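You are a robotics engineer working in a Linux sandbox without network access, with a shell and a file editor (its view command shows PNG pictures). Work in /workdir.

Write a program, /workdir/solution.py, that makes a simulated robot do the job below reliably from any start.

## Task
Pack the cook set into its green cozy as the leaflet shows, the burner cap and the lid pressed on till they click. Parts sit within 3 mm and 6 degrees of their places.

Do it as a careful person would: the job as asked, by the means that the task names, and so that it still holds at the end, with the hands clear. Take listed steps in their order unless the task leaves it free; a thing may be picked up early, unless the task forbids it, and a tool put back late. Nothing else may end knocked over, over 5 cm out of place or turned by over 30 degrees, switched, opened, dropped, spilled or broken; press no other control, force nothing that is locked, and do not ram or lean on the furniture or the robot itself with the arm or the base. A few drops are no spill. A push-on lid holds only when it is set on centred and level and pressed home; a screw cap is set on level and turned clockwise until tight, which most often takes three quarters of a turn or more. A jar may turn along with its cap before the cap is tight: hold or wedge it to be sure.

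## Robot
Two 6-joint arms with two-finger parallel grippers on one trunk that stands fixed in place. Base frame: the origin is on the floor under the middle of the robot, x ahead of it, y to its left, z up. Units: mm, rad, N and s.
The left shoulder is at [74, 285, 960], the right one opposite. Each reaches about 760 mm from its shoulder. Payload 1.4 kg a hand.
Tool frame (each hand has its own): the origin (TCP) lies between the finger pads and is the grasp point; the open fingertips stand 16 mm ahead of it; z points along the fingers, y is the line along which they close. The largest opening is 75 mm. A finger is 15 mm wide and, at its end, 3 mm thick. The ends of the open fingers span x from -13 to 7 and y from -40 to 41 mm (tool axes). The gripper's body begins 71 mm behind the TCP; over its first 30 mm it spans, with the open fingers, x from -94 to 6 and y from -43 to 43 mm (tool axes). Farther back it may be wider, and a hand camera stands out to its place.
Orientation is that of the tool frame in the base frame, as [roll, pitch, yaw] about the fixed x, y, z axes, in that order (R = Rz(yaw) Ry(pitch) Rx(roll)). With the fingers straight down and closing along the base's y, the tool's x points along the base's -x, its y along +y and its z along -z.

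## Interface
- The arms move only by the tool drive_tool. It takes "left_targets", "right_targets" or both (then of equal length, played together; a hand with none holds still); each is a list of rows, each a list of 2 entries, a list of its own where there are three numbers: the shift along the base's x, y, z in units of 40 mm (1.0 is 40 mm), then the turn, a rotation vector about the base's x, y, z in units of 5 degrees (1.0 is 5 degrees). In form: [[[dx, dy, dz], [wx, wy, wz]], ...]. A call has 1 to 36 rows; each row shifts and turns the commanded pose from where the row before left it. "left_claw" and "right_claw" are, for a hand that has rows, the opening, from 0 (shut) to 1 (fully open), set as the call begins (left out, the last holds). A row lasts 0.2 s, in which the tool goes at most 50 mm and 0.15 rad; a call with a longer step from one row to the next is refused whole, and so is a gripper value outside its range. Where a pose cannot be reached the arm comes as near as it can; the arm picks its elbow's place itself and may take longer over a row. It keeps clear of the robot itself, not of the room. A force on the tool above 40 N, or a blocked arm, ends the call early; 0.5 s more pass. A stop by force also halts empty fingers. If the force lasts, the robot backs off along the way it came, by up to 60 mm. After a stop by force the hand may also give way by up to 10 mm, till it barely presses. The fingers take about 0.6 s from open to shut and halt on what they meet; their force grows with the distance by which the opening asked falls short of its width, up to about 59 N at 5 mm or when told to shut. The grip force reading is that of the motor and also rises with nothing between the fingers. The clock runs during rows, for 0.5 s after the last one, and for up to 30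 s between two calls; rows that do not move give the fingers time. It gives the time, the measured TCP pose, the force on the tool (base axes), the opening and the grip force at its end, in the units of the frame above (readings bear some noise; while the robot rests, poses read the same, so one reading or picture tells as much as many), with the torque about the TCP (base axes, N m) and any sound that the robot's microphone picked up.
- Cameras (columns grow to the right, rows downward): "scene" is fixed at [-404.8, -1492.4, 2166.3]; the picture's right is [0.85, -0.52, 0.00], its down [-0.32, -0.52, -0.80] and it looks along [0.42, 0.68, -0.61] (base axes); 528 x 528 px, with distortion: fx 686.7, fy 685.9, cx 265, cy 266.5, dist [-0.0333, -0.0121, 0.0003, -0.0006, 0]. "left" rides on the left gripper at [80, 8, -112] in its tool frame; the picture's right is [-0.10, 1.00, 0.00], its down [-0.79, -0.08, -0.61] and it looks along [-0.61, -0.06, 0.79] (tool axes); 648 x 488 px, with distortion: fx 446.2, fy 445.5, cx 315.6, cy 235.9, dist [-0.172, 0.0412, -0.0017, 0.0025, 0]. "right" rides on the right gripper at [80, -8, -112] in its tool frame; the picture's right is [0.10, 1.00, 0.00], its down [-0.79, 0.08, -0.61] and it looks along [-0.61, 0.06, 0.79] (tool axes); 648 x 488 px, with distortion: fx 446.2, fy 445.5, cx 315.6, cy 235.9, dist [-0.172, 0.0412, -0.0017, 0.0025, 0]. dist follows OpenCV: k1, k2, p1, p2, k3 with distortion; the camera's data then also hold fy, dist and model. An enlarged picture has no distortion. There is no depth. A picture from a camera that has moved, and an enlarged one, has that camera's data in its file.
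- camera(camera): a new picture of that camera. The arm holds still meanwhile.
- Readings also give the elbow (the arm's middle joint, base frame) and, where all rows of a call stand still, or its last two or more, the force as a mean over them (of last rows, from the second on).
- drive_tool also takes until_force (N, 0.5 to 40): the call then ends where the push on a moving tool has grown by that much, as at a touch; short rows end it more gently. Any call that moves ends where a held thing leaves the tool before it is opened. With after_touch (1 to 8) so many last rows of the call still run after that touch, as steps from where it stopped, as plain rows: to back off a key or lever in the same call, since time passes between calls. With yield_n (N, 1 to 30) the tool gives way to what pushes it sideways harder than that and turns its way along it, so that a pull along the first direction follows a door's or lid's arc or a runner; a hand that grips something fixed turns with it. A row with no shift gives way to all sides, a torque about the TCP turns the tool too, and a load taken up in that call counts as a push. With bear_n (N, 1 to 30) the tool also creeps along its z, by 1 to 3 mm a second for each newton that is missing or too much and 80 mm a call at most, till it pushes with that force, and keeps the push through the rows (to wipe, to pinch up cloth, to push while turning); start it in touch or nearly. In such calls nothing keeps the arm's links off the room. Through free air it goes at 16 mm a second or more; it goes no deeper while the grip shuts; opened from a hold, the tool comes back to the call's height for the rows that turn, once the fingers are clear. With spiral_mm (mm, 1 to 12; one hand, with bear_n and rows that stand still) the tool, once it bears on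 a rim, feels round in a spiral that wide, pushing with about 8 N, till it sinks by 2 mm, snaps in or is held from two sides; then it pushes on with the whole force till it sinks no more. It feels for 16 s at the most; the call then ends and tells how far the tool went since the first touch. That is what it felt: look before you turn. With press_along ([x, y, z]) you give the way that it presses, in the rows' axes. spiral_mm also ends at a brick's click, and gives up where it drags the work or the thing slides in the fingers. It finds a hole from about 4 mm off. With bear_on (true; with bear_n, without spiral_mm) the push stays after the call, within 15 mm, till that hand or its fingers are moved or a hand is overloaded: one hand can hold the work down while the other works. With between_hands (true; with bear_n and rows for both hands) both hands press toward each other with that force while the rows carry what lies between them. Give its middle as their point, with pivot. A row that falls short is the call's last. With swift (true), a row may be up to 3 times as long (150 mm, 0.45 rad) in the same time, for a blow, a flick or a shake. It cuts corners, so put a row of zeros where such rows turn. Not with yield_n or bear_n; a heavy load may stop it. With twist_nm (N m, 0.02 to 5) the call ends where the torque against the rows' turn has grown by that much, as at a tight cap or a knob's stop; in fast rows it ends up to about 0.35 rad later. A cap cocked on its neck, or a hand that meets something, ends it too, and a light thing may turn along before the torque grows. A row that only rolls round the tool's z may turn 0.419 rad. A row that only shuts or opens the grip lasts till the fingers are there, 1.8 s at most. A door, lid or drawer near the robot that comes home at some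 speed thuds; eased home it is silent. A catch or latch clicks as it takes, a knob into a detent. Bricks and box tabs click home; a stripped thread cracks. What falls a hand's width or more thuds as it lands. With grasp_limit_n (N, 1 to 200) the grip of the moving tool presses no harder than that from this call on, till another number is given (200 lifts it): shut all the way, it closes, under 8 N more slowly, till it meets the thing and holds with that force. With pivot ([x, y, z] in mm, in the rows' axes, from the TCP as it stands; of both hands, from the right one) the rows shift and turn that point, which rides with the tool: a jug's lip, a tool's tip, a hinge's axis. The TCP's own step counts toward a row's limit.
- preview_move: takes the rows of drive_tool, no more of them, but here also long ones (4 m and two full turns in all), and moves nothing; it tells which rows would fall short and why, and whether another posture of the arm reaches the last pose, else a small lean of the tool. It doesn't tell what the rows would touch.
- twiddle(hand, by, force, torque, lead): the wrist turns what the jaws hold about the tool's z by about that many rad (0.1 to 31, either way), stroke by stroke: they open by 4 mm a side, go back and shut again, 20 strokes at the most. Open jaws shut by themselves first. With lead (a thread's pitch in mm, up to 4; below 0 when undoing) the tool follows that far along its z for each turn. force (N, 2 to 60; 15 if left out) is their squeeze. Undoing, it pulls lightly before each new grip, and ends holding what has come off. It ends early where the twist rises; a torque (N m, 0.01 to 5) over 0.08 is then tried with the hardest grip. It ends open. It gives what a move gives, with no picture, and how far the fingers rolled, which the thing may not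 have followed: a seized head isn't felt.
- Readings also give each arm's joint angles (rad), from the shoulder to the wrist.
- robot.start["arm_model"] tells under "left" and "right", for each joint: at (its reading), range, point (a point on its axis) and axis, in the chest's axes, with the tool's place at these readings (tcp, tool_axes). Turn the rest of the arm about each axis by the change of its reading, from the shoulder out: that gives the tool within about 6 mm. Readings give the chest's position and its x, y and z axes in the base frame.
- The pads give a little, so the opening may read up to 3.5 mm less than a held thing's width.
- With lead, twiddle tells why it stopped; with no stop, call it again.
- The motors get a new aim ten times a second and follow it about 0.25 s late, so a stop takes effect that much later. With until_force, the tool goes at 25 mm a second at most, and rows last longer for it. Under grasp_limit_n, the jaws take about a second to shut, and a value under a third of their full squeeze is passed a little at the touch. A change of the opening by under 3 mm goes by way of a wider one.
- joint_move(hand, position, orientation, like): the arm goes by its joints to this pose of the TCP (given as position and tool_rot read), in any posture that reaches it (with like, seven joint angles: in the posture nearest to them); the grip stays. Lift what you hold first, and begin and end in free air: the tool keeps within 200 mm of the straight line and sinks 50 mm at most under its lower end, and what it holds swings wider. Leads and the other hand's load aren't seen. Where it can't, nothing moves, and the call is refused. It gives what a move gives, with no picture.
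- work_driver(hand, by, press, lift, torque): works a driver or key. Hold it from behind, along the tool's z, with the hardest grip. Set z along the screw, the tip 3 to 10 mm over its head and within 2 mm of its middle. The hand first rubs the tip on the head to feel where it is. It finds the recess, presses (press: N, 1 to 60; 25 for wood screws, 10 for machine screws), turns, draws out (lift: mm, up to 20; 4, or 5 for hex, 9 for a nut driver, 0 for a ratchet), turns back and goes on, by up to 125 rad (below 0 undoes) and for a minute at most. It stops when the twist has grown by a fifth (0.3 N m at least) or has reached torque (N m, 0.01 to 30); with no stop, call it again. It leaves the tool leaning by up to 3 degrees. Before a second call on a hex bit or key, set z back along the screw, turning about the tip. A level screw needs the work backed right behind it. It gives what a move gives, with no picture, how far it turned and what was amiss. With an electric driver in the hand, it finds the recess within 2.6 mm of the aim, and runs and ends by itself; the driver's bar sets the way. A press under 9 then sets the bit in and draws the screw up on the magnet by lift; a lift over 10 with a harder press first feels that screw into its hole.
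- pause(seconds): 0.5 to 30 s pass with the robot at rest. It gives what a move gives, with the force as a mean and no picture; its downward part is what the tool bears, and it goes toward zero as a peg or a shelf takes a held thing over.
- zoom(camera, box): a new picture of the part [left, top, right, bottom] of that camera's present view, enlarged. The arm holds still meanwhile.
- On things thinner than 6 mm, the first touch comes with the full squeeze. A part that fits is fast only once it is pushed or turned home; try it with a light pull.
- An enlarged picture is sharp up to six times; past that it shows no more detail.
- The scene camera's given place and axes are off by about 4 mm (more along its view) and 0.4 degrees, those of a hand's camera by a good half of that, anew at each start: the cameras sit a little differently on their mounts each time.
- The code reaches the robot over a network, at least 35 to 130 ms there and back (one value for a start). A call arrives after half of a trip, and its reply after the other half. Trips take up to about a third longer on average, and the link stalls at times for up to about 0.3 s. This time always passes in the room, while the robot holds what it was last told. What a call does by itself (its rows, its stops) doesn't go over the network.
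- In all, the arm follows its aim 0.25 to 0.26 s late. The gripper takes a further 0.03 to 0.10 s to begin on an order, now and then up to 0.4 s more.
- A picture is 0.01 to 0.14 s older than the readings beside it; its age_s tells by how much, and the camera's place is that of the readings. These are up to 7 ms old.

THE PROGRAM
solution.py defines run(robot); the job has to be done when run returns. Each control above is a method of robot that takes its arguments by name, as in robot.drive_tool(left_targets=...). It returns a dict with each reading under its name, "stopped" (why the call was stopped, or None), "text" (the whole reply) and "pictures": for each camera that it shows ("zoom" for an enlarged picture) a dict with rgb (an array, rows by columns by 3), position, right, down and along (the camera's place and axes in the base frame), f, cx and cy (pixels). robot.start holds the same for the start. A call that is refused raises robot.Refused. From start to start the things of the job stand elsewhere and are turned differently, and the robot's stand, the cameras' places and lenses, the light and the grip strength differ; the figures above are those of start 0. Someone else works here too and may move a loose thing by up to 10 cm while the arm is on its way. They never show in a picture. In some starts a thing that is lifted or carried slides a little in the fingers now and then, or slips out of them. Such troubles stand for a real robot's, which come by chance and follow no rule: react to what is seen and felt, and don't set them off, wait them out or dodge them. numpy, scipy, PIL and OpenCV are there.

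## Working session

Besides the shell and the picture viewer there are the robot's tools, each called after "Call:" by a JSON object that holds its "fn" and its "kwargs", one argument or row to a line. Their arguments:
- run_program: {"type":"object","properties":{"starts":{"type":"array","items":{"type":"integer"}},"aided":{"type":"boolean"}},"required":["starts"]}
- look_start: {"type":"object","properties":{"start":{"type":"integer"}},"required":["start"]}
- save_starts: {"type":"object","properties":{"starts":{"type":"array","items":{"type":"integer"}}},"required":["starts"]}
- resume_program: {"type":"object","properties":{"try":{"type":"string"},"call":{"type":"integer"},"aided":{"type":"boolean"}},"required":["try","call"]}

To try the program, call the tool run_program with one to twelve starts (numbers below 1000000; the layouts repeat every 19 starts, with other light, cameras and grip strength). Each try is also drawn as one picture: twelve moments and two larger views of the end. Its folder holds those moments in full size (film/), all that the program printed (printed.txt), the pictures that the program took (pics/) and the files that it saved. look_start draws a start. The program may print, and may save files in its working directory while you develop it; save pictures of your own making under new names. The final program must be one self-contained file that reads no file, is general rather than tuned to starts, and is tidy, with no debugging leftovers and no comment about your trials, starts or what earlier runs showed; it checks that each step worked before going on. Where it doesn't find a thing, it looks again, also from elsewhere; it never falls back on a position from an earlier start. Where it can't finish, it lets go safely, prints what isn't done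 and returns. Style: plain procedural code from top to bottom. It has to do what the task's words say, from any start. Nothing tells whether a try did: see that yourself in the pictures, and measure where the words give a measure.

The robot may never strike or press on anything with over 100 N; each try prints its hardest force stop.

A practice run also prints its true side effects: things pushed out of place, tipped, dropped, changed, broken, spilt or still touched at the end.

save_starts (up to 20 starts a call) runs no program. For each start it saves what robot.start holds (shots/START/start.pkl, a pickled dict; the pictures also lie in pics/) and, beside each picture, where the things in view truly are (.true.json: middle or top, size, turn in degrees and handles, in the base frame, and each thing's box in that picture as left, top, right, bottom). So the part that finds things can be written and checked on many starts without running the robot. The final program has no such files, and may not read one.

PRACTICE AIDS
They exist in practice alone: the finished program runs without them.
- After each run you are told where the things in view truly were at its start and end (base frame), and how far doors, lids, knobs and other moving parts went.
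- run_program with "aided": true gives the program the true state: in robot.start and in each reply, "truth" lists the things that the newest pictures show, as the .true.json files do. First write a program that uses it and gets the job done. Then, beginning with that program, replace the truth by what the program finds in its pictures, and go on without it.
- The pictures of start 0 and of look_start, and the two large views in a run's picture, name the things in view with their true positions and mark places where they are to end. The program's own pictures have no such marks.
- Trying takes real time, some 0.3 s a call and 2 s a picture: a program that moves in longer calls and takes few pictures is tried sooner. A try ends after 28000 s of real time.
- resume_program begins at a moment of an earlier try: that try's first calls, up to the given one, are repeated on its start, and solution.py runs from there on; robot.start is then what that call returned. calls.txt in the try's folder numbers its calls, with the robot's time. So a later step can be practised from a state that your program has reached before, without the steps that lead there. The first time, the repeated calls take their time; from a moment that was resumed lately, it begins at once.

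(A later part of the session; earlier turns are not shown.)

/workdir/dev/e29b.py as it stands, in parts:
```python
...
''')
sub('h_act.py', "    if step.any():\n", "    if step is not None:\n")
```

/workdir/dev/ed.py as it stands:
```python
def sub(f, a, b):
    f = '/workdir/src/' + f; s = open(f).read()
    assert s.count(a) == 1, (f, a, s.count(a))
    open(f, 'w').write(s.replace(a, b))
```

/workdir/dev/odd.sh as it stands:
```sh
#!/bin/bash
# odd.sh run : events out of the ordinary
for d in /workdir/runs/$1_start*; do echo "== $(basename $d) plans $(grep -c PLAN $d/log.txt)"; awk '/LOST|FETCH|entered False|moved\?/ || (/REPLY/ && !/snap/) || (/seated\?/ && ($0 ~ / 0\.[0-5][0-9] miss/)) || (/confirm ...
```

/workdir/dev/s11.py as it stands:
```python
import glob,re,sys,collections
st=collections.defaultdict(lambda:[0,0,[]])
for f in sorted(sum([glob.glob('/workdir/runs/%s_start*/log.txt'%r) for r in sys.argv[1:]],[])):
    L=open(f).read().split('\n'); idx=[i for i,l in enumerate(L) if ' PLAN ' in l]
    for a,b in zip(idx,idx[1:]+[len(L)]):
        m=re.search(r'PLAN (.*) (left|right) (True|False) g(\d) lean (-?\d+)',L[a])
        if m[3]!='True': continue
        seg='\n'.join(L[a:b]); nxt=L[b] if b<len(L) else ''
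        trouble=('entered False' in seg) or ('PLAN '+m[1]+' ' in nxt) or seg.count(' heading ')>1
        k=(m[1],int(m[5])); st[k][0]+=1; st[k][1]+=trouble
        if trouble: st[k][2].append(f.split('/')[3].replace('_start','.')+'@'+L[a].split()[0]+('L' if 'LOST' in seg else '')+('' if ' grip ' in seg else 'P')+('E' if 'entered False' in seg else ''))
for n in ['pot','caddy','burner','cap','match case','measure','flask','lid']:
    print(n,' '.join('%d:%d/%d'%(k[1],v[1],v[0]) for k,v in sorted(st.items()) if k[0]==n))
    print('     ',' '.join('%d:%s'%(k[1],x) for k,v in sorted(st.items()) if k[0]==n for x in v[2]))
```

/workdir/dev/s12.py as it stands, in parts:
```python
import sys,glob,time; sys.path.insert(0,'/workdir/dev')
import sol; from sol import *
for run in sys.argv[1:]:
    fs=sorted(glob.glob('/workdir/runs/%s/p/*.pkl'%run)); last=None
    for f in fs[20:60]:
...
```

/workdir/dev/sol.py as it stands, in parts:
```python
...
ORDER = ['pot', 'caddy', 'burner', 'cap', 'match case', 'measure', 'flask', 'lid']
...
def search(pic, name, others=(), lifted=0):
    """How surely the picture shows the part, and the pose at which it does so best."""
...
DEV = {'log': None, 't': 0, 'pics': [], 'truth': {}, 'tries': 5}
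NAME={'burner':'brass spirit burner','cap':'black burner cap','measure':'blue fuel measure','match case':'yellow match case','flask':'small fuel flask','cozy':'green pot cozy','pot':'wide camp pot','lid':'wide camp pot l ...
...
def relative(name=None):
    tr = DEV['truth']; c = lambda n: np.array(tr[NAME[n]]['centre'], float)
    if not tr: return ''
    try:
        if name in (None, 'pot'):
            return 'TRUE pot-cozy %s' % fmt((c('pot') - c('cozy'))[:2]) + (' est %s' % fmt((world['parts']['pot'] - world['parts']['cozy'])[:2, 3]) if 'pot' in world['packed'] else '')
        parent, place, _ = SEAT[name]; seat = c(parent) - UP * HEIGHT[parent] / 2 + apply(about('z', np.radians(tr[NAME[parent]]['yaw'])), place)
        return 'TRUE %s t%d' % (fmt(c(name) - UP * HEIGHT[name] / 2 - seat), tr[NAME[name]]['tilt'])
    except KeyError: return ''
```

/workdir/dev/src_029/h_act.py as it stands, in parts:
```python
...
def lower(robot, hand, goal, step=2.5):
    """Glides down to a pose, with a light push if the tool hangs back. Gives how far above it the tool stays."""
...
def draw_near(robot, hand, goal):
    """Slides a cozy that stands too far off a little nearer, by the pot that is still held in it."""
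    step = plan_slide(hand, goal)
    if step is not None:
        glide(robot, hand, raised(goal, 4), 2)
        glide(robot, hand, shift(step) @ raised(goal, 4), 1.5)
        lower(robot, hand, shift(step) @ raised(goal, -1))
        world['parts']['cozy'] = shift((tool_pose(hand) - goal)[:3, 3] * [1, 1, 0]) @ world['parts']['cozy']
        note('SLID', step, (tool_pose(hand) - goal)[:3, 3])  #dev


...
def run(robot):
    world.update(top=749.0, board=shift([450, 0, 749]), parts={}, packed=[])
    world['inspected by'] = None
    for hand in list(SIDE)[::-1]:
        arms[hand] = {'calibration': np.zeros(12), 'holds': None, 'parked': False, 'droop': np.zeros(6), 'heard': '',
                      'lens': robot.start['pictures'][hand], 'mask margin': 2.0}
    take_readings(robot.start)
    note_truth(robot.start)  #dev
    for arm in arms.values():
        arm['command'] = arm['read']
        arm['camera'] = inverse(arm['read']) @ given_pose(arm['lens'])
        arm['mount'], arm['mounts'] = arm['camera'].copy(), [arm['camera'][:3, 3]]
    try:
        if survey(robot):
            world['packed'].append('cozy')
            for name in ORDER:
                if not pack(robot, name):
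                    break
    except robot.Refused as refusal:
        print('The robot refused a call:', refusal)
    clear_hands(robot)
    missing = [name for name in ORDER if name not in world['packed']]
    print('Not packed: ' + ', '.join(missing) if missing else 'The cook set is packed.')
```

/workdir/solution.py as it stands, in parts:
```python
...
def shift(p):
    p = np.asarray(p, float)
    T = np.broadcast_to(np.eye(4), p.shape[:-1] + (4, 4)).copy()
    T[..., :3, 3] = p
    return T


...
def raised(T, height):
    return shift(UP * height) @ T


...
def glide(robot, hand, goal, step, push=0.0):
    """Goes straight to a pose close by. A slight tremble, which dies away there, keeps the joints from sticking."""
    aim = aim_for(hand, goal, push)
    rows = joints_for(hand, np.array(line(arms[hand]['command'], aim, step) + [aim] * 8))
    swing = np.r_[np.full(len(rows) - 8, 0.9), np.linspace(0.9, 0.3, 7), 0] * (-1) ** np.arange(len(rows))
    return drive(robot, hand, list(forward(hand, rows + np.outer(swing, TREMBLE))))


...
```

Call:
{"fn": "run_program", "kwargs": {
  "starts": [75,94,113,64,83,39,40,42,44,46,48,50],
  "aided": true
}}

```text
start 75: the program ran to its end; ended at 894 s after 435 calls; force stops 0; side effects: none; picture: runs/029_start75/film.png
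truly, at the start (base frame, mm): wide camp pot middle [404.0, 336.0, 782.0], turned -133.0 degrees; orange caddy middle [645.0, -206.0, 775.0], turned 21.0 degrees; brass spirit burner middle [587.0, 276.0, 768.0], turned 178.0 degrees; small fuel flask middle [500.0, -241.0, 774.0], turned 2.0 degrees; blue fuel measure middle [389.0, 12.0, 770.0], turned 24.0 degrees; yellow match case middle [342.0, -183.0, 751.0], turned 84.0 degrees; black burner cap middle [441.0, -267.0, 752.0], turned -98.0 degrees; wide camp pot lid middle [687.0, 463.0, 759.0], turned -164.0 degrees; cook set board middle [529.0, 130.0, 744.0], turned -90.0 degrees; green pot cozy middle [554.0, 130.0, 767.0], turned -90.0 degrees; teal pack towel middle [565.0, -612.0, 761.0]
truly, at the end (base frame, mm): wide camp pot middle [526.0, 112.0, 787.0], turned -113.0 degrees; orange caddy middle [528.0, 112.0, 783.0], turned -91.0 degrees; brass spirit burner middle [528.0, 147.0, 780.0], turned 86.0 degrees; yellow match case middle [486.0, 103.0, 787.0], turned 157.0 degrees; wide camp pot lid middle [526.0, 112.0, 827.0], turned -161.0 degrees; green pot cozy middle [525.0, 113.0, 767.0], turned -85.0 degrees; cook set board middle [529.0, 130.0, 744.0], turned -90.0 degrees; teal pack towel middle [565.0, -612.0, 761.0]
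The cook set is packed.

start 94: the program ran to its end; ended at 962 s after 470 calls; force stops 0; side effects: none; picture: runs/029_start94/film.png
truly, at the start (base frame, mm): wide camp pot middle [404.0, 336.0, 782.0], turned -133.0 degrees; orange caddy middle [645.0, -206.0, 775.0], turned 21.0 degrees; brass spirit burner middle [587.0, 276.0, 768.0], turned 178.0 degrees; small fuel flask middle [500.0, -241.0, 774.0], turned 2.0 degrees; blue fuel measure middle [389.0, 12.0, 770.0], turned 24.0 degrees; yellow match case middle [342.0, -183.0, 751.0], turned 84.0 degrees; black burner cap middle [441.0, -267.0, 752.0], turned -98.0 degrees; wide camp pot lid middle [687.0, 462.0, 759.0], turned -164.0 degrees; cook set board middle [529.0, 130.0, 744.0], turned -90.0 degrees; green pot cozy middle [554.0, 130.0, 767.0], turned -90.0 degrees
truly, at the end (base frame, mm): wide camp pot middle [528.0, 111.0, 787.0], turned -120.0 degrees; orange caddy middle [529.0, 110.0, 783.0], turned -90.0 degrees; brass spirit burner middle [530.0, 146.0, 780.0], turned 120.0 degrees; yellow match case middle [488.0, 100.0, 787.0], turned 152.0 degrees; wide camp pot lid middle [528.0, 111.0, 827.0], turned -157.0 degrees; cook set board middle [529.0, 130.0, 744.0], turned -90.0 degrees; green pot cozy middle [527.0, 112.0, 767.0], turned -89.0 degrees; teal pack towel middle [565.0, -612.0, 761.0]
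The cook set is packed.

start 113: the program ran to its end; ended at 934 s after 442 calls; force stops 0; side effects: none; picture: runs/029_start113/film.png
truly, at the start (base frame, mm): wide camp pot middle [404.0, 336.0, 782.0], turned -133.0 degrees; orange caddy middle [645.0, -206.0, 775.0], turned 21.0 degrees; brass spirit burner middle [587.0, 276.0, 768.0], turned 178.0 degrees; small fuel flask middle [500.0, -241.0, 774.0], turned 2.0 degrees; blue fuel measure middle [389.0, 12.0, 770.0], turned 24.0 degrees; yellow match case middle [342.0, -183.0, 751.0], turned 84.0 degrees; black burner cap middle [441.0, -267.0, 752.0], turned -98.0 degrees; wide camp pot lid middle [687.0, 463.0, 759.0], turned -164.0 degrees; cook set board middle [529.0, 130.0, 744.0], turned -90.0 degrees; green pot cozy middle [554.0, 130.0, 767.0], turned -90.0 degrees
truly, at the end (base frame, mm): wide camp pot middle [527.0, 112.0, 787.0], turned -115.0 degrees; orange caddy middle [529.0, 112.0, 783.0], turned -89.0 degrees; brass spirit burner middle [529.0, 148.0, 780.0], turned -122.0 degrees; yellow match case middle [488.0, 101.0, 787.0], turned 154.0 degrees; wide camp pot lid middle [527.0, 112.0, 827.0], turned -164.0 degrees; green pot cozy middle [526.0, 112.0, 767.0], turned -85.0 degrees; cook set board middle [529.0, 130.0, 744.0], turned -90.0 degrees; teal pack towel middle [565.0, -612.0, 761.0]
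The cook set is packed.

start 64: the program ran to its end; ended at 890 s after 424 calls; force stops 0; side effects: none; picture: runs/029_start64/film.png
truly, at the start (base frame, mm): wide camp pot middle [474.0, 255.0, 782.0], turned -90.0 degrees; orange caddy middle [484.0, -100.0, 775.0], turned -90.0 degrees; brass spirit burner middle [458.0, -287.0, 768.0], turned 135.0 degrees; small fuel flask middle [629.0, -207.0, 774.0], turned -73.0 degrees; blue fuel measure middle [345.0, 29.0, 753.0], turned 88.0 degrees; yellow match case middle [559.0, -203.0, 774.0], turned -13.0 degrees; black burner cap middle [565.0, -303.0, 755.0], turned 96.0 degrees; wide camp pot lid middle [659.0, 430.0, 759.0], turned -120.0 degrees; cook set board middle [529.0, 80.0, 744.0], turned -90.0 degrees; green pot cozy middle [554.0, 80.0, 767.0], turned -90.0 degrees; teal pack towel middle [565.0, -662.0, 761.0]
truly, at the end (base frame, mm): wide camp pot middle [522.0, 69.0, 787.0], turned -138.0 degrees; orange caddy middle [523.0, 70.0, 783.0], turned -90.0 degrees; brass spirit burner middle [523.0, 106.0, 780.0], turned -102.0 degrees; blue fuel measure middle [520.0, 26.0, 782.0], turned 9.0 degrees; yellow match case middle [482.0, 60.0, 787.0], turned -12.0 degrees; black burner cap middle [523.0, 106.0, 798.0], turned -137.0 degrees; wide camp pot lid middle [522.0, 69.0, 827.0], turned -135.0 degrees; green pot cozy middle [521.0, 69.0, 767.0], turned -88.0 degrees; cook set board middle [529.0, 80.0, 744.0], turned -90.0 degrees
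The cook set is packed.

start 83: the program ran to its end; ended at 892 s after 413 calls; force stops 0; side effects: none; picture: runs/029_start83/film.png
truly, at the start (base frame, mm): wide camp pot middle [474.0, 255.0, 782.0], turned -90.0 degrees; orange caddy middle [484.0, -100.0, 775.0], turned -90.0 degrees; brass spirit burner middle [458.0, -287.0, 768.0], turned 135.0 degrees; small fuel flask middle [629.0, -207.0, 774.0], turned -73.0 degrees; blue fuel measure middle [345.0, 29.0, 753.0], turned 88.0 degrees; yellow match case middle [559.0, -203.0, 774.0], turned -13.0 degrees; black burner cap middle [565.0, -302.0, 755.0], turned 96.0 degrees; wide camp pot lid middle [659.0, 430.0, 759.0], turned -120.0 degrees; cook set board middle [529.0, 80.0, 744.0], turned -90.0 degrees; green pot cozy middle [554.0, 80.0, 767.0], turned -90.0 degrees
truly, at the end (base frame, mm): wide camp pot middle [523.0, 70.0, 787.0], turned -139.0 degrees; orange caddy middle [525.0, 70.0, 783.0], turned -90.0 degrees; brass spirit burner middle [525.0, 106.0, 780.0], turned -92.0 degrees; blue fuel measure middle [521.0, 27.0, 782.0], turned 122.0 degrees; yellow match case middle [484.0, 60.0, 787.0], turned -11.0 degrees; black burner cap middle [525.0, 106.0, 798.0], turned 180.0 degrees; wide camp pot lid middle [523.0, 70.0, 827.0], turned -134.0 degrees; green pot cozy middle [523.0, 70.0, 767.0], turned -89.0 degrees; cook set board middle [529.0, 80.0, 744.0], turned -90.0 degrees
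The cook set is packed.

start 39: the program ran to its end; ended at 766 s after 376 calls; force stops 0; side effects: none; picture: runs/029_start39/film.png
truly, at the start (base frame, mm): wide camp pot middle [324.0, 205.0, 782.0], turned -90.0 degrees; orange caddy middle [311.0, -141.0, 775.0], turned 10.0 degrees; brass spirit burner middle [413.0, -340.0, 768.0], turned 124.0 degrees; small fuel flask middle [292.0, -15.0, 774.0], turned -131.0 degrees; blue fuel measure middle [677.0, -198.0, 761.0], turned -171.0 degrees; yellow match case middle [244.0, -268.0, 774.0], turned -14.0 degrees; black burner cap middle [414.0, -263.0, 756.0], turned 169.0 degrees; wide camp pot lid middle [405.0, 394.0, 761.0], turned 27.0 degrees; green pot cozy middle [404.0, 30.0, 767.0], turned -90.0 degrees; cook set board middle [379.0, 30.0, 744.0], turned -90.0 degrees; cook set leaflet middle [668.0, 114.0, 873.0], turned -85.0 degrees
truly, at the end (base frame, mm): wide camp pot middle [404.0, 29.0, 787.0], turned -142.0 degrees; wide camp pot lid middle [404.0, 29.0, 827.0], turned -17.0 degrees; green pot cozy middle [404.0, 30.0, 767.0], turned -90.0 degrees; cook set board middle [379.0, 30.0, 744.0], turned -90.0 degrees
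The cook set is packed.

start 40: the program ran to its end; ended at 841 s after 403 calls; force stops 0; side effects: none; picture: runs/029_start40/film.png
truly, at the start (base frame, mm): wide camp pot middle [399.0, 297.0, 782.0], turned -46.0 degrees; orange caddy middle [421.0, -86.0, 775.0], turned 10.0 degrees; brass spirit burner middle [364.0, 42.0, 768.0], turned -59.0 degrees; small fuel flask middle [660.0, -176.0, 765.0], turned 125.0 degrees; blue fuel measure middle [349.0, -223.0, 770.0], turned 108.0 degrees; yellow match case middle [361.0, -272.0, 774.0], turned -51.0 degrees; black burner cap middle [542.0, -94.0, 756.0], turned 167.0 degrees; wide camp pot lid middle [608.0, 421.0, 760.0], turned 103.0 degrees; cook set board middle [479.0, 80.0, 744.0], turned -90.0 degrees; green pot cozy middle [504.0, 80.0, 767.0], turned -90.0 degrees
truly, at the end (base frame, mm): wide camp pot middle [507.0, 80.0, 787.0], turned -18.0 degrees; orange caddy middle [508.0, 79.0, 783.0], turned -90.0 degrees; brass spirit burner middle [508.0, 115.0, 780.0], turned -23.0 degrees; yellow match case middle [467.0, 69.0, 787.0], turned 25.0 degrees; black burner cap middle [508.0, 115.0, 798.0], turned -137.0 degrees; wide camp pot lid middle [507.0, 80.0, 827.0], turned 61.0 degrees; cook set board middle [479.0, 80.0, 744.0], turned -90.0 degrees; green pot cozy middle [506.0, 80.0, 767.0], turned -90.0 degrees; teal pack towel middle [515.0, -662.0, 761.0]
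The cook set is packed.

start 42: the program ran to its end; ended at 741 s after 355 calls; force stops 0; side effects: none; picture: runs/029_start42/film.png
truly, at the start (base frame, mm): wide camp pot middle [333.0, 342.0, 782.0], turned -98.0 degrees; orange caddy middle [330.0, -61.0, 775.0], turned 78.0 degrees; brass spirit burner middle [460.0, 14.0, 768.0], turned -177.0 degrees; small fuel flask middle [537.0, -89.0, 774.0], turned 68.0 degrees; blue fuel measure middle [488.0, -217.0, 770.0], turned -147.0 degrees; yellow match case middle [559.0, 90.0, 774.0], turned 101.0 degrees; black burner cap middle [295.0, 80.0, 756.0], turned 134.0 degrees; wide camp pot lid middle [528.0, 448.0, 761.0], turned 74.0 degrees; green pot cozy middle [454.0, 130.0, 767.0], turned -90.0 degrees; cook set board middle [429.0, 130.0, 744.0], turned -90.0 degrees; teal pack towel middle [465.0, -612.0, 761.0]; cook set leaflet middle [700.0, 120.0, 873.0], turned -93.0 degrees
truly, at the end (base frame, mm): wide camp pot middle [459.0, 128.0, 787.0], turned -91.0 degrees; orange caddy middle [460.0, 129.0, 783.0], turned -89.0 degrees; brass spirit burner middle [460.0, 165.0, 780.0], turned -177.0 degrees; yellow match case middle [419.0, 119.0, 787.0], turned 159.0 degrees; wide camp pot lid middle [459.0, 128.0, 827.0], turned 44.0 degrees; cook set board middle [429.0, 130.0, 744.0], turned -90.0 degrees; green pot cozy middle [458.0, 129.0, 767.0], turned -91.0 degrees; teal pack towel middle [465.0, -612.0, 761.0]
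The cook set is packed.

start 44: the program ran to its end; ended at 699 s after 355 calls; force stops 0; side effects: none; picture: runs/029_start44/film.png
truly, at the start (base frame, mm): wide camp pot middle [374.0, 205.0, 782.0], turned -90.0 degrees; orange caddy middle [383.0, -173.0, 775.0], turned -26.0 degrees; brass spirit burner middle [551.0, -223.0, 768.0], turned 168.0 degrees; small fuel flask middle [258.0, -171.0, 765.0], turned 44.0 degrees; blue fuel measure middle [363.0, -310.0, 770.0], turned -148.0 degrees; yellow match case middle [465.0, -313.0, 774.0], turned 41.0 degrees; black burner cap middle [569.0, -394.0, 747.0], turned 72.0 degrees; wide camp pot lid middle [494.0, 387.0, 761.0], turned 11.0 degrees; cook set board middle [429.0, 30.0, 744.0], turned -90.0 degrees; green pot cozy middle [454.0, 30.0, 767.0], turned -90.0 degrees
truly, at the end (base frame, mm): wide camp pot middle [458.0, 30.0, 787.0], turned -160.0 degrees; orange caddy middle [459.0, 28.0, 783.0], turned -91.0 degrees; brass spirit burner middle [459.0, 64.0, 780.0], turned -117.0 degrees; wide camp pot lid middle [458.0, 30.0, 827.0], turned -33.0 degrees; cook set board middle [429.0, 30.0, 744.0], turned -90.0 degrees; green pot cozy middle [457.0, 29.0, 767.0], turned -89.0 degrees
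The cook set is packed.

start 46: the program ran to its end; ended at 647 s after 326 calls; force stops 0; side effects: none; picture: runs/029_start46/film.png
truly, at the start (base frame, mm): wide camp pot middle [357.0, 161.0, 782.0], turned -112.0 degrees; orange caddy middle [492.0, -207.0, 775.0], turned -81.0 degrees; brass spirit burner middle [372.0, -68.0, 768.0], turned -153.0 degrees; small fuel flask middle [370.0, -155.0, 774.0], turned 98.0 degrees; blue fuel measure middle [441.0, -368.0, 770.0], turned -32.0 degrees; yellow match case middle [598.0, -285.0, 774.0], turned -17.0 degrees; black burner cap middle [308.0, -271.0, 751.0], turned 26.0 degrees; wide camp pot lid middle [506.0, 366.0, 761.0], turned -4.0 degrees; cook set board middle [479.0, -20.0, 744.0], turned -90.0 degrees; green pot cozy middle [504.0, -20.0, 767.0], turned -90.0 degrees
truly, at the end (base frame, mm): wide camp pot middle [509.0, -23.0, 787.0], turned -120.0 degrees; orange caddy middle [510.0, -22.0, 783.0], turned -90.0 degrees; brass spirit burner middle [510.0, 13.0, 780.0], turned -58.0 degrees; yellow match case middle [469.0, -31.0, 787.0], turned -1.0 degrees; black burner cap middle [510.0, 13.0, 798.0], turned 146.0 degrees; wide camp pot lid middle [509.0, -23.0, 827.0], turned -40.0 degrees
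The cook set is packed.

start 48: the program ran to its end; ended at 726 s after 359 calls; force stops 0; side effects: none; picture: runs/029_start48/film.png
truly, at the start (base frame, mm): wide camp pot middle [431.0, 398.0, 782.0], turned -105.0 degrees; orange caddy middle [369.0, -104.0, 775.0], turned 104.0 degrees; brass spirit burner middle [599.0, -153.0, 768.0], turned 138.0 degrees; small fuel flask middle [581.0, -266.0, 774.0], turned 59.0 degrees; blue fuel measure middle [377.0, 92.0, 770.0], turned 175.0 degrees; yellow match case middle [494.0, -275.0, 774.0], turned 134.0 degrees; black burner cap middle [366.0, -257.0, 756.0], turned -177.0 degrees; wide camp pot lid middle [645.0, 409.0, 759.0], turned 130.0 degrees; cook set board middle [479.0, 80.0, 744.0], turned -90.0 degrees; green pot cozy middle [504.0, 80.0, 767.0], turned -90.0 degrees; teal pack towel middle [515.0, -662.0, 761.0]
truly, at the end (base frame, mm): wide camp pot middle [507.0, 81.0, 787.0], turned -127.0 degrees; orange caddy middle [509.0, 82.0, 783.0], turned -90.0 degrees; brass spirit burner middle [509.0, 117.0, 780.0], turned -154.0 degrees; yellow match case middle [467.0, 72.0, 787.0], turned 144.0 degrees; black burner cap middle [509.0, 117.0, 798.0], turned 159.0 degrees; wide camp pot lid middle [507.0, 81.0, 827.0], turned 112.0 degrees; cook set board middle [479.0, 80.0, 744.0], turned -90.0 degrees; green pot cozy middle [506.0, 81.0, 767.0], turned -90.0 degrees
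The cook set is packed.

start 50: the program ran to its end; ended at 689 s after 342 calls; force stops 0; side effects: none; picture: runs/029_start50/film.png
truly, at the start (base frame, mm): wide camp pot middle [330.0, 255.0, 782.0], turned 84.0 degrees; orange caddy middle [380.0, -136.0, 775.0], turned 97.0 degrees; brass spirit burner middle [519.0, -50.0, 768.0], turned -90.0 degrees; small fuel flask middle [415.0, -276.0, 774.0], turned 107.0 degrees; blue fuel measure middle [330.0, -279.0, 770.0], turned 102.0 degrees; yellow match case middle [534.0, -111.0, 774.0], turned 125.0 degrees; black burner cap middle [520.0, -279.0, 756.0], turned 35.0 degrees; wide camp pot lid middle [535.0, 423.0, 761.0], turned 79.0 degrees; cook set board middle [429.0, 80.0, 744.0], turned -90.0 degrees; green pot cozy middle [454.0, 80.0, 767.0], turned -90.0 degrees
truly, at the end (base frame, mm): wide camp pot middle [455.0, 80.0, 787.0], turned -8.0 degrees; orange caddy middle [456.0, 81.0, 783.0], turned -89.0 degrees; brass spirit burner middle [455.0, 117.0, 780.0], turned -27.0 degrees; yellow match case middle [414.0, 70.0, 787.0], turned 118.0 degrees; black burner cap middle [455.0, 117.0, 798.0], turned 146.0 degrees; wide camp pot lid middle [455.0, 80.0, 827.0], turned 8.0 degrees; green pot cozy middle [454.0, 80.0, 767.0], turned -90.0 degrees; cook set board middle [429.0, 80.0, 744.0], turned -90.0 degrees; teal pack towel middle [465.0, -662.0, 761.0]
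The cook set is packed.
```

```bash
cd /workdir; dev/odd.sh 029 | grep -v "moved?" | cut -c1-150; python3 dev/s11.py 029; grep -h "SLID\|NO PLAN" runs/029*/log.txt; cat > dev/s13.py <<'E'
import sys,glob; sys.path.insert(0,'/workdir/dev')
from sol import *
for run in sorted(glob.glob('/workdir/runs/%s_start*'%sys.argv[1])):
    tr={}
    for f in sorted(glob.glob(run+'/p/*.pkl'))[-25:]: tr.update(pickle.load(open(f,'rb'))['truth'])
    DEV['truth']=tr; print(run[-8:],' '.join(n[:4]+relative(n).replace('TRUE','').split('est')[0].replace('.0','').replace('pot-cozy','') for n in ORDER), 'snaps',open(run+'/log.txt').read().count('snap'))
E
python3 dev/s13.py 029
```

```text
== 029_start113 plans 12
== 029_start39 plans 10
   again:   197 PLAN pot left True g1 lean 20 cost 0.3 (pick 0.1 put 0.2)
== 029_start40 plans 11
== 029_start42 plans 10
   again:   185 PLAN pot left True g0 lean 20 cost 0.3 (pick 0.1 put 0.2)
== 029_start44 plans 9
   again:   385 PLAN cap right True g1 lean 25 cost 3.8 (pick 1.8 put 2.0)
== 029_start46 plans 8
== 029_start48 plans 8
  385 confirm flask right 65 0.33 [-14.4 -13.6 -8.6] tilt 90.3/0 
  442 seated? cap 73 0.49 miss [1.7 -0.5 -0.4] 12.90 yaw 0.3 TRUE [0.0 0.0 0.2] t0
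== 029_start50 plans 8
== 029_start64 plans 10
  132 confirm match case right 20 0.18 [-92.3 -92.6 -21.1] tilt 89.8/0 
  161 confirm flask right 24 0.00 no truth 
  164 confirm flask right 25 0.00 no truth 
  168 confirm flask right 26 0.00 no truth 
== 029_start75 plans 12
== 029_start83 plans 10
  480 seated? cap 70 0.49 miss [2.2 0.3 -0.5] 12.69 yaw 105.7 TRUE [0.0 0.0 0.2] t0
== 029_start94 plans 13
  380 REPLY left stopped in row 8 (left hand): the held thing left the tool; the commanded pose is now the measured one {'stopped in row 8 (
  383 LOST burner 0.00
   again:   395 PLAN burner left True g1 lean 15 cost 4.3 (pick 1.7 put 2.6)
pot 15:1/1 20:1/7 25:0/5 30:0/1
      15:029.42@162P 20:029.39@178P
caddy 10:0/1 15:0/1 20:0/1 25:0/4 35:0/5
      
burner 5:0/1 10:0/1 15:0/2 30:0/1 35:1/5 40:0/3
      35:029.94@362L
cap 0:0/1 15:0/1 25:1/3 30:0/1 35:0/1 40:0/3 45:0/3
      25:029.44@372P
match case 10:0/2 15:0/1 20:0/3 25:0/6
      
measure -5:0/1 5:0/1 10:0/1 15:0/1 20:0/1 30:0/1 35:0/5 40:0/1
      
flask 25:0/1 30:0/2 35:0/1 40:0/5 45:0/3
      
lid 15:0/1 20:0/1 25:0/4 30:0/3 35:0/1 40:0/2
      
  231 SLID [-30.3 -17.5 0.0] [-29.4 -18.3 0.5]
  282 SLID [-33.8 -9.1 0.0] [-32.5 -10.3 1.3]
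  226 SLID [-30.3 -17.5 0.0] [-30.0 -17.9 0.6]
  260 SLID [-33.8 -9.1 0.0] [-32.6 -10.1 1.6]
  227 SLID [-30.3 -17.5 0.0] [-29.6 -18.6 0.7]
start113 pot cadd [2 0 0.1] t0 burn [0.6 0 0] t0 cap [0 0 0.2] t0 matc [0.8 -0.3 0.5] t0 meas [1.2 0.1 0] t0 flas [0.7 0.3 0.5] t0 lid [0 0 1.4] t0 snaps 2
_start39 pot cadd [1 -1 0.1] t0 burn [0 -1 0] t0 cap [0 0 0.2] t0 matc [0 0 0.5] t0 meas [0 -1 0] t0 flas [-1 -0 0.5] t0 lid [0 0 1.4] t0 snaps 2
_start40 pot cadd [1 -1 0.1] t0 burn [0 0 0] t0 cap [0 0 0.2] t0 matc [1 0 0.5] t0 meas [1 0 0] t0 flas [1 -0 0.5] t0 lid [0 0 1.4] t0 snaps 2
_start42 pot cadd [1 1 0.1] t0 burn [0.6 0 0] t0 cap [0 0 0.2] t0 matc [0.8 0.7 0.5] t0 meas [0.2 0.1 0] t0 flas [0.7 -0.7 0.5] t0 lid [0 0 1.4] t0 snaps 2
_start44 pot cadd [1 -2 0.1] t0 burn [-0.6 0 0] t0 cap [0 0 0.2] t0 matc [0.2 0.3 0.5] t0 meas [0.8 -0.1 0] t0 flas [0.3 -0.3 0.5] t0 lid [0 0 1.5] t0 snaps 2
_start46 pot cadd [1 1 0.1] t0 burn [0 -1 0] t0 cap [0 0 0.2] t0 matc [1 1 0.5] t0 meas [0 0 0] t0 flas [1 -0 0.5] t0 lid [0 0 1.4] t0 snaps 2
_start48 pot cadd [2 1 0.1] t0 burn [0 -1 0] t0 cap [0 0 0.2] t0 matc [0 0 0.5] t0 meas [0 0 0] t0 flas [-1 0 0.5] t0 lid [0 0 1.4] t0 snaps 2
_start50 pot cadd [1 1 0.1] t0 burn [-0.4 0 0] t0 cap [0 0 0.2] t0 matc [-0.2 -0.3 0.5] t0 meas [1.2 1.1 0] t0 flas [0.7 -0.7 0.5] t0 lid [0 0 1.4] t0 snaps 2
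_start64 pot cadd [1 1 0.1] t0 burn [0 0 0] t0 cap [0 0 0.2] t0 matc [1 0 0.5] t0 meas [1 0 0] t0 flas [1 -0 0.5] t0 lid [0 0 1.4] t0 snaps 2
_start75 pot cadd [2 0 0.1] t0 burn [-0.6 -1 0] t0 cap [0 0 0.2] t0 matc [0.2 0.3 0.5] t0 meas [-0.2 0.9 0] t0 flas [0.3 0.7 0.5] t0 lid [0 0 1.4] t0 snaps 2
_start83 pot cadd [2 0 0.1] t0 burn [0 0 0] t0 cap [0 0 0.2] t0 matc [1 0 0.5] t0 meas [0 1 0] t0 flas [0 1 0.5] t0 lid [0 0 1.5] t0 snaps 2
_start94 pot cadd [1 -1 0.1] t0 burn [1 0 0] t0 cap [0 0 0.2] t0 matc [1 0 0.5] t0 meas [1 0 0] t0 flas [1 0 0.5] t0 lid [0 0 1.4] t0 snaps 2
```

View /workdir/runs/029_start75/film.png

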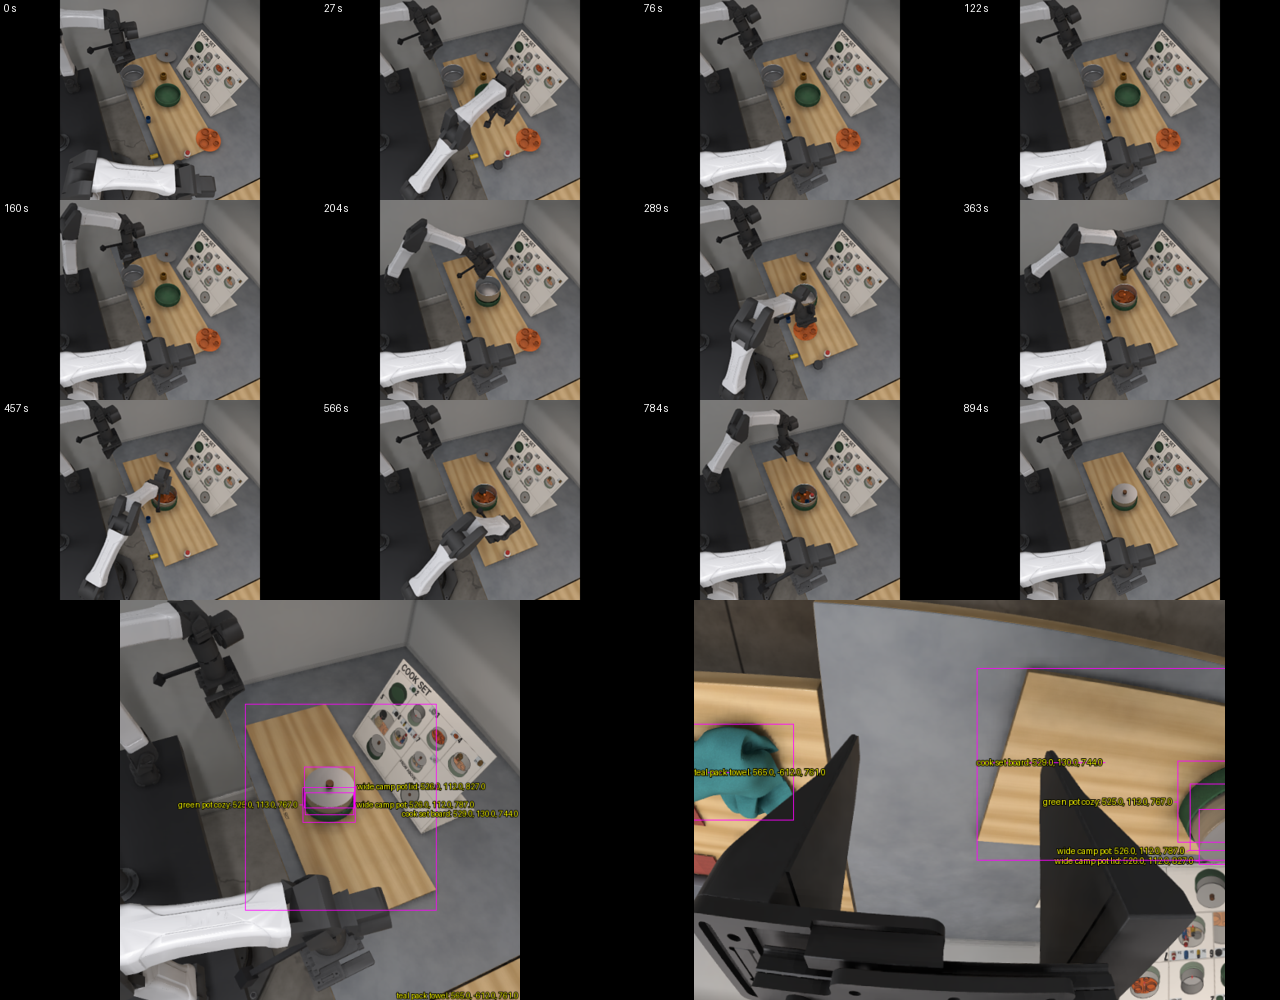

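```bash
cd /workdir; export OMP_NUM_THREADS=1; cat > dev/s14.py <<'E'
import sys,glob,re; sys.path.insert(0,'/workdir/dev')
from sol import *
for run in sorted(sum([glob.glob('/workdir/runs/%s_start*'%r) for r in sys.argv[1:]],[])):
    L=open(run+'/log.txt').read().split('\n')
    a=max(i for i,l in enumerate(L) if 'PLAN caddy' in l); b=min(i for i,l in enumerate(L) if i>a and 'seated? caddy' in l)
    seg=L[a:b+1]; st=[l for l in seg if ' steer ' in l]; en=[l for l in seg if 'entered' in l]; k=seg.index(st[-1])
    lags=[re.search(r'lag (\[.*\])',l)[1] for l in seg[k:] if ' lag ' in l]
    g=lambda l:re.search(r'TRUE (\[.*?\])',l)[1].replace('.0','')
    print(run[-11:].replace('_start','.'),L[a].split()[3][0],L[a].split()[7],'est',re.search(r'miss (\[.*?\])',st[-1])[1],'T',g(st[-1]),'ent',g(en[-1]),'end',g(seg[-1]),'est',re.search(r'miss (\[.*?\])',seg[-1])[1],'lag',lags[0],lags[-1])
E
python3 dev/s14.py 029 028; cat > dev/s15.py <<'E'
import sys,glob,re; sys.path.insert(0,'/workdir/dev')
from sol import *
for run in sys.argv[1:]:
    last=None; out=[]
    for f in sorted(glob.glob('/workdir/runs/%s/p/*.pkl'%run)):
        d=pickle.load(open(f,'rb')); t=d['truth']
        if NAME['cozy'] in t and NAME['pot'] in t:
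            c=t[NAME['cozy']]; p=t[NAME['pot']]; k=t.get(NAME['caddy']); now=(tuple(c['centre'][:2]),c['yaw'])
            if now!=last: out.append('%d(%d):%s y%d p%s py%d'%(d['n'],len(d['world']['packed']),now[0],now[1],(np.array(p['centre'])-c['centre'])[:2],p['yaw']))
            last=now
    print(run,*out,sep='\n   ')
E
python3 dev/s15.py 029_start75 029_start113 029_start46
```

```text
028.43 r 35 est [-0.2 -0.0 -0.6] T [0 1 68.1] ent [0 0 53.1] end [0 0 0.1] est [0.7 -0.2 1.1] lag [-0.9 0.8 -1.0] [-0.6 1.6 2.0]
028.45 l 40 est [0.5 0.7 -1.7] T [1 0 67.1] ent [0 0 56.1] end [0 -1 0.1] est [1.2 0.1 0.9] lag [0.6 -0.1 0.7] [1.9 -0.6 1.8]
028.47 r 25 est [-0.5 0.0 -0.5] T [0 0 68.1] ent [0 -1 54.1] end [2 1 0.1] est [-0.8 1.3 0.6] lag [-0.9 -0.5 -0.3] [-1.0 1.0 2.0]
028.49 r 15 est [0.0 0.2 -0.2] T [0 1 68.1] ent [1 1 55.1] end [0 -1 0.1] est [0.7 0.7 0.3] lag [0.9 0.3 1.0] [0.5 -0.6 2.1]
028.54 r 40 est [-0.4 -0.1 -1.1] T [0 0 67.1] ent [0 0 53.1] end [2 0 0.1] est [-0.3 2.0 0.2] lag [0.8 -0.3 -1.3] [1.0 1.1 1.9]
028.55 l 10 est [-0.1 0.4 -0.2] T [1 0 69.1] ent [-1 -1 54.1] end [0 -2 0.1] est [1.2 0.1 1.1] lag [-2.5 0.9 -0.8] [-0.7 0.0 1.8]
028.56 l 40 est [0.4 0.2 1.6] T [0 0 71.1] ent [2 0 57.1] end [0 0 0.1] est [0.1 0.2 0.6] lag [1.9 -1.2 2.5] [2.1 -0.6 2.3]
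028.57 r 35 est [-0.4 0.8 0.2] T [0 1 69.1] ent [0 -1 52.1] end [0 -1 0.1] est [0.1 0.7 0.4] lag [-0.3 1.8 -2.2] [1.7 -0.5 1.9]
028.59 l 25 est [-0.7 0.6 0.0] T [-1 1 68.1] ent [-1 0 53.1] end [1 0 0.1] est [-0.7 0.9 1.0] lag [-0.4 -1.9 -1.0] [1.5 -1.4 2.2]
028.60 r 30 est [0.3 0.0 1.3] T [0 0 70.1] ent [-2 1 55.1] end [0 0 0.1] est [-1.0 0.8 -0.2] lag [-0.2 -0.7 0.5] [0.7 0.6 2.0]
028.62 r 35 est [-0.5 0.2 -0.3] T [0 1 69.1] ent [0 0 53.1] end [1 1 0.1] est [-1.3 0.9 -0.1] lag [-0.7 0.4 -1.5] [-2.0 1.4 1.1]
028.75 l 35 est [0.6 0.4 2.6] T [1 0 72.1] ent [-1 1 56.1] end [0 1 0.1] est [-0.8 -0.6 0.3] lag [0.5 3.4 0.1] [-0.3 1.4 1.1]
29.113 l 35 est [-0.4 -0.3 0.8] T [0 -1 70.1] ent [-1 0 57.1] end [1 -1 0.1] est [0.2 0.7 0.7] lag [-0.3 -0.4 1.8] [1.1 -1.1 1.5]
029.39 r 15 est [-0.3 -0.5 -0.1] T [0 0 69.1] ent [-1 -1 52.1] end [1 -2 0.1] est [1.3 0.4 0.8] lag [-1.9 -0.3 -2.5] [-0.4 -1.5 1.8]
029.40 l 25 est [0.8 -0.6 1.8] T [1 -1 71.1] ent [0 -1 55.1] end [1 0 0.1] est [-0.3 0.7 0.5] lag [-0.5 -2.1 0.1] [-0.6 -3.1 1.6]
029.42 l 10 est [-0.6 -0.6 0.8] T [0 -1 70.1] ent [0 1 51.1] end [2 0 0.1] est [0.3 1.2 0.4] lag [-0.2 2.2 -3.6] [0.9 1.3 1.6]
029.44 r 25 est [0.5 0.4 -0.2] T [1 0 69.1] ent [-1 -1 53.1] end [0 1 0.1] est [-0.8 0.6 0.0] lag [-2.0 -0.3 -1.7] [0.3 -1.2 1.7]
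029.46 r 25 est [0.2 -1.4 -0.7] T [0 -1 68.1] ent [0 0 52.1] end [1 1 0.1] est [-0.7 0.4 0.3] lag [1.0 -1.1 -1.6] [1.3 -0.7 2.1]
029.48 l 20 est [-0.8 0.3 -2.1] T [-1 0 66.1] ent [-1 0 51.1] end [1 1 0.1] est [-0.8 0.9 1.0] lag [-1.2 -0.6 -2.3] [0.5 -0.5 2.2]
029.50 l 25 est [-0.5 -1.0 -1.0] T [0 -1 67.1] ent [0 1 53.1] end [1 1 0.1] est [-0.5 1.1 0.7] lag [0.3 0.4 -1.8] [1.3 -0.7 2.1]
029.64 l 35 est [-0.4 0.9 1.2] T [0 1 70.1] ent [-1 1 56.1] end [0 0 0.1] est [-0.2 0.3 0.4] lag [-1.3 -1.1 1.3] [-0.3 -1.0 1.7]
029.75 l 35 est [-0.7 0.3 -0.3] T [-1 0 69.1] ent [0 -1 54.1] end [2 1 0.1] est [0.2 1.4 -0.7] lag [0.7 0.7 -1.2] [2.0 0.3 1.5]
029.83 l 35 est [0.4 0.5 -0.6] T [1 0 69.1] ent [0 1 55.1] end [1 0 0.1] est [0.5 0.8 0.3] lag [-1.4 -0.4 -0.3] [0.2 -1.2 2.1]
029.94 l 35 est [-0.1 0.2 -0.8] T [0 -1 68.1] ent [0 -1 55.1] end [1 -1 0.1] est [0.4 0.2 0.9] lag [0.7 0.7 0.4] [1.5 -0.2 2.3]
029_start75
   1(0):(554.0, 130.0) y-90 p[-150.  206.] py-133
   35(2):(525.0, 113.0) y-85 p[0. 0.] py-113
   72(5):(524.0, 113.0) y-85 p[ 1. -1.] py-113
   97(6):(525.0, 113.0) y-85 p[ 0. -1.] py-113
029_start113
   1(0):(554.0, 130.0) y-90 p[-150.  206.] py-133
   36(2):(525.0, 113.0) y-85 p[ 1. -1.] py-115
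   141(9):(526.0, 112.0) y-85 p[1. 0.] py-115
029_start46
   1(0):(504.0, -20.0) y-90 p[-147.  181.] py-112
   34(2):(506.0, -21.0) y-90 p[ 1. -1.] py-120
   111(9):(508.0, -22.0) y-90 p[ 1. -1.] py-120
```

```bash
cd /workdir; cat > dev/e30.py <<'E'
import sys,re; sys.path.insert(0,'/workdir/dev')
from ed import sub
sub('h_act.py', '''        glide(robot, hand, raised(goal, 4), 2)
        glide(robot, hand, shift(step) @ raised(goal, 4), 1.5)
        lower(robot, hand, shift(step) @ raised(goal, -1))
''', '''        lower(robot, hand, shift(step) @ raised(goal, -1), 1.5)
''')
E
python3 dev/e30.py; python3 build.py; sed -i "s/^            for name in ORDER:$/            for name in ORDER[:1]:/" solution.py; grep -n "ORDER\[:1\]" solution.py
```

```text
1834:            for name in ORDER[:1]:
```

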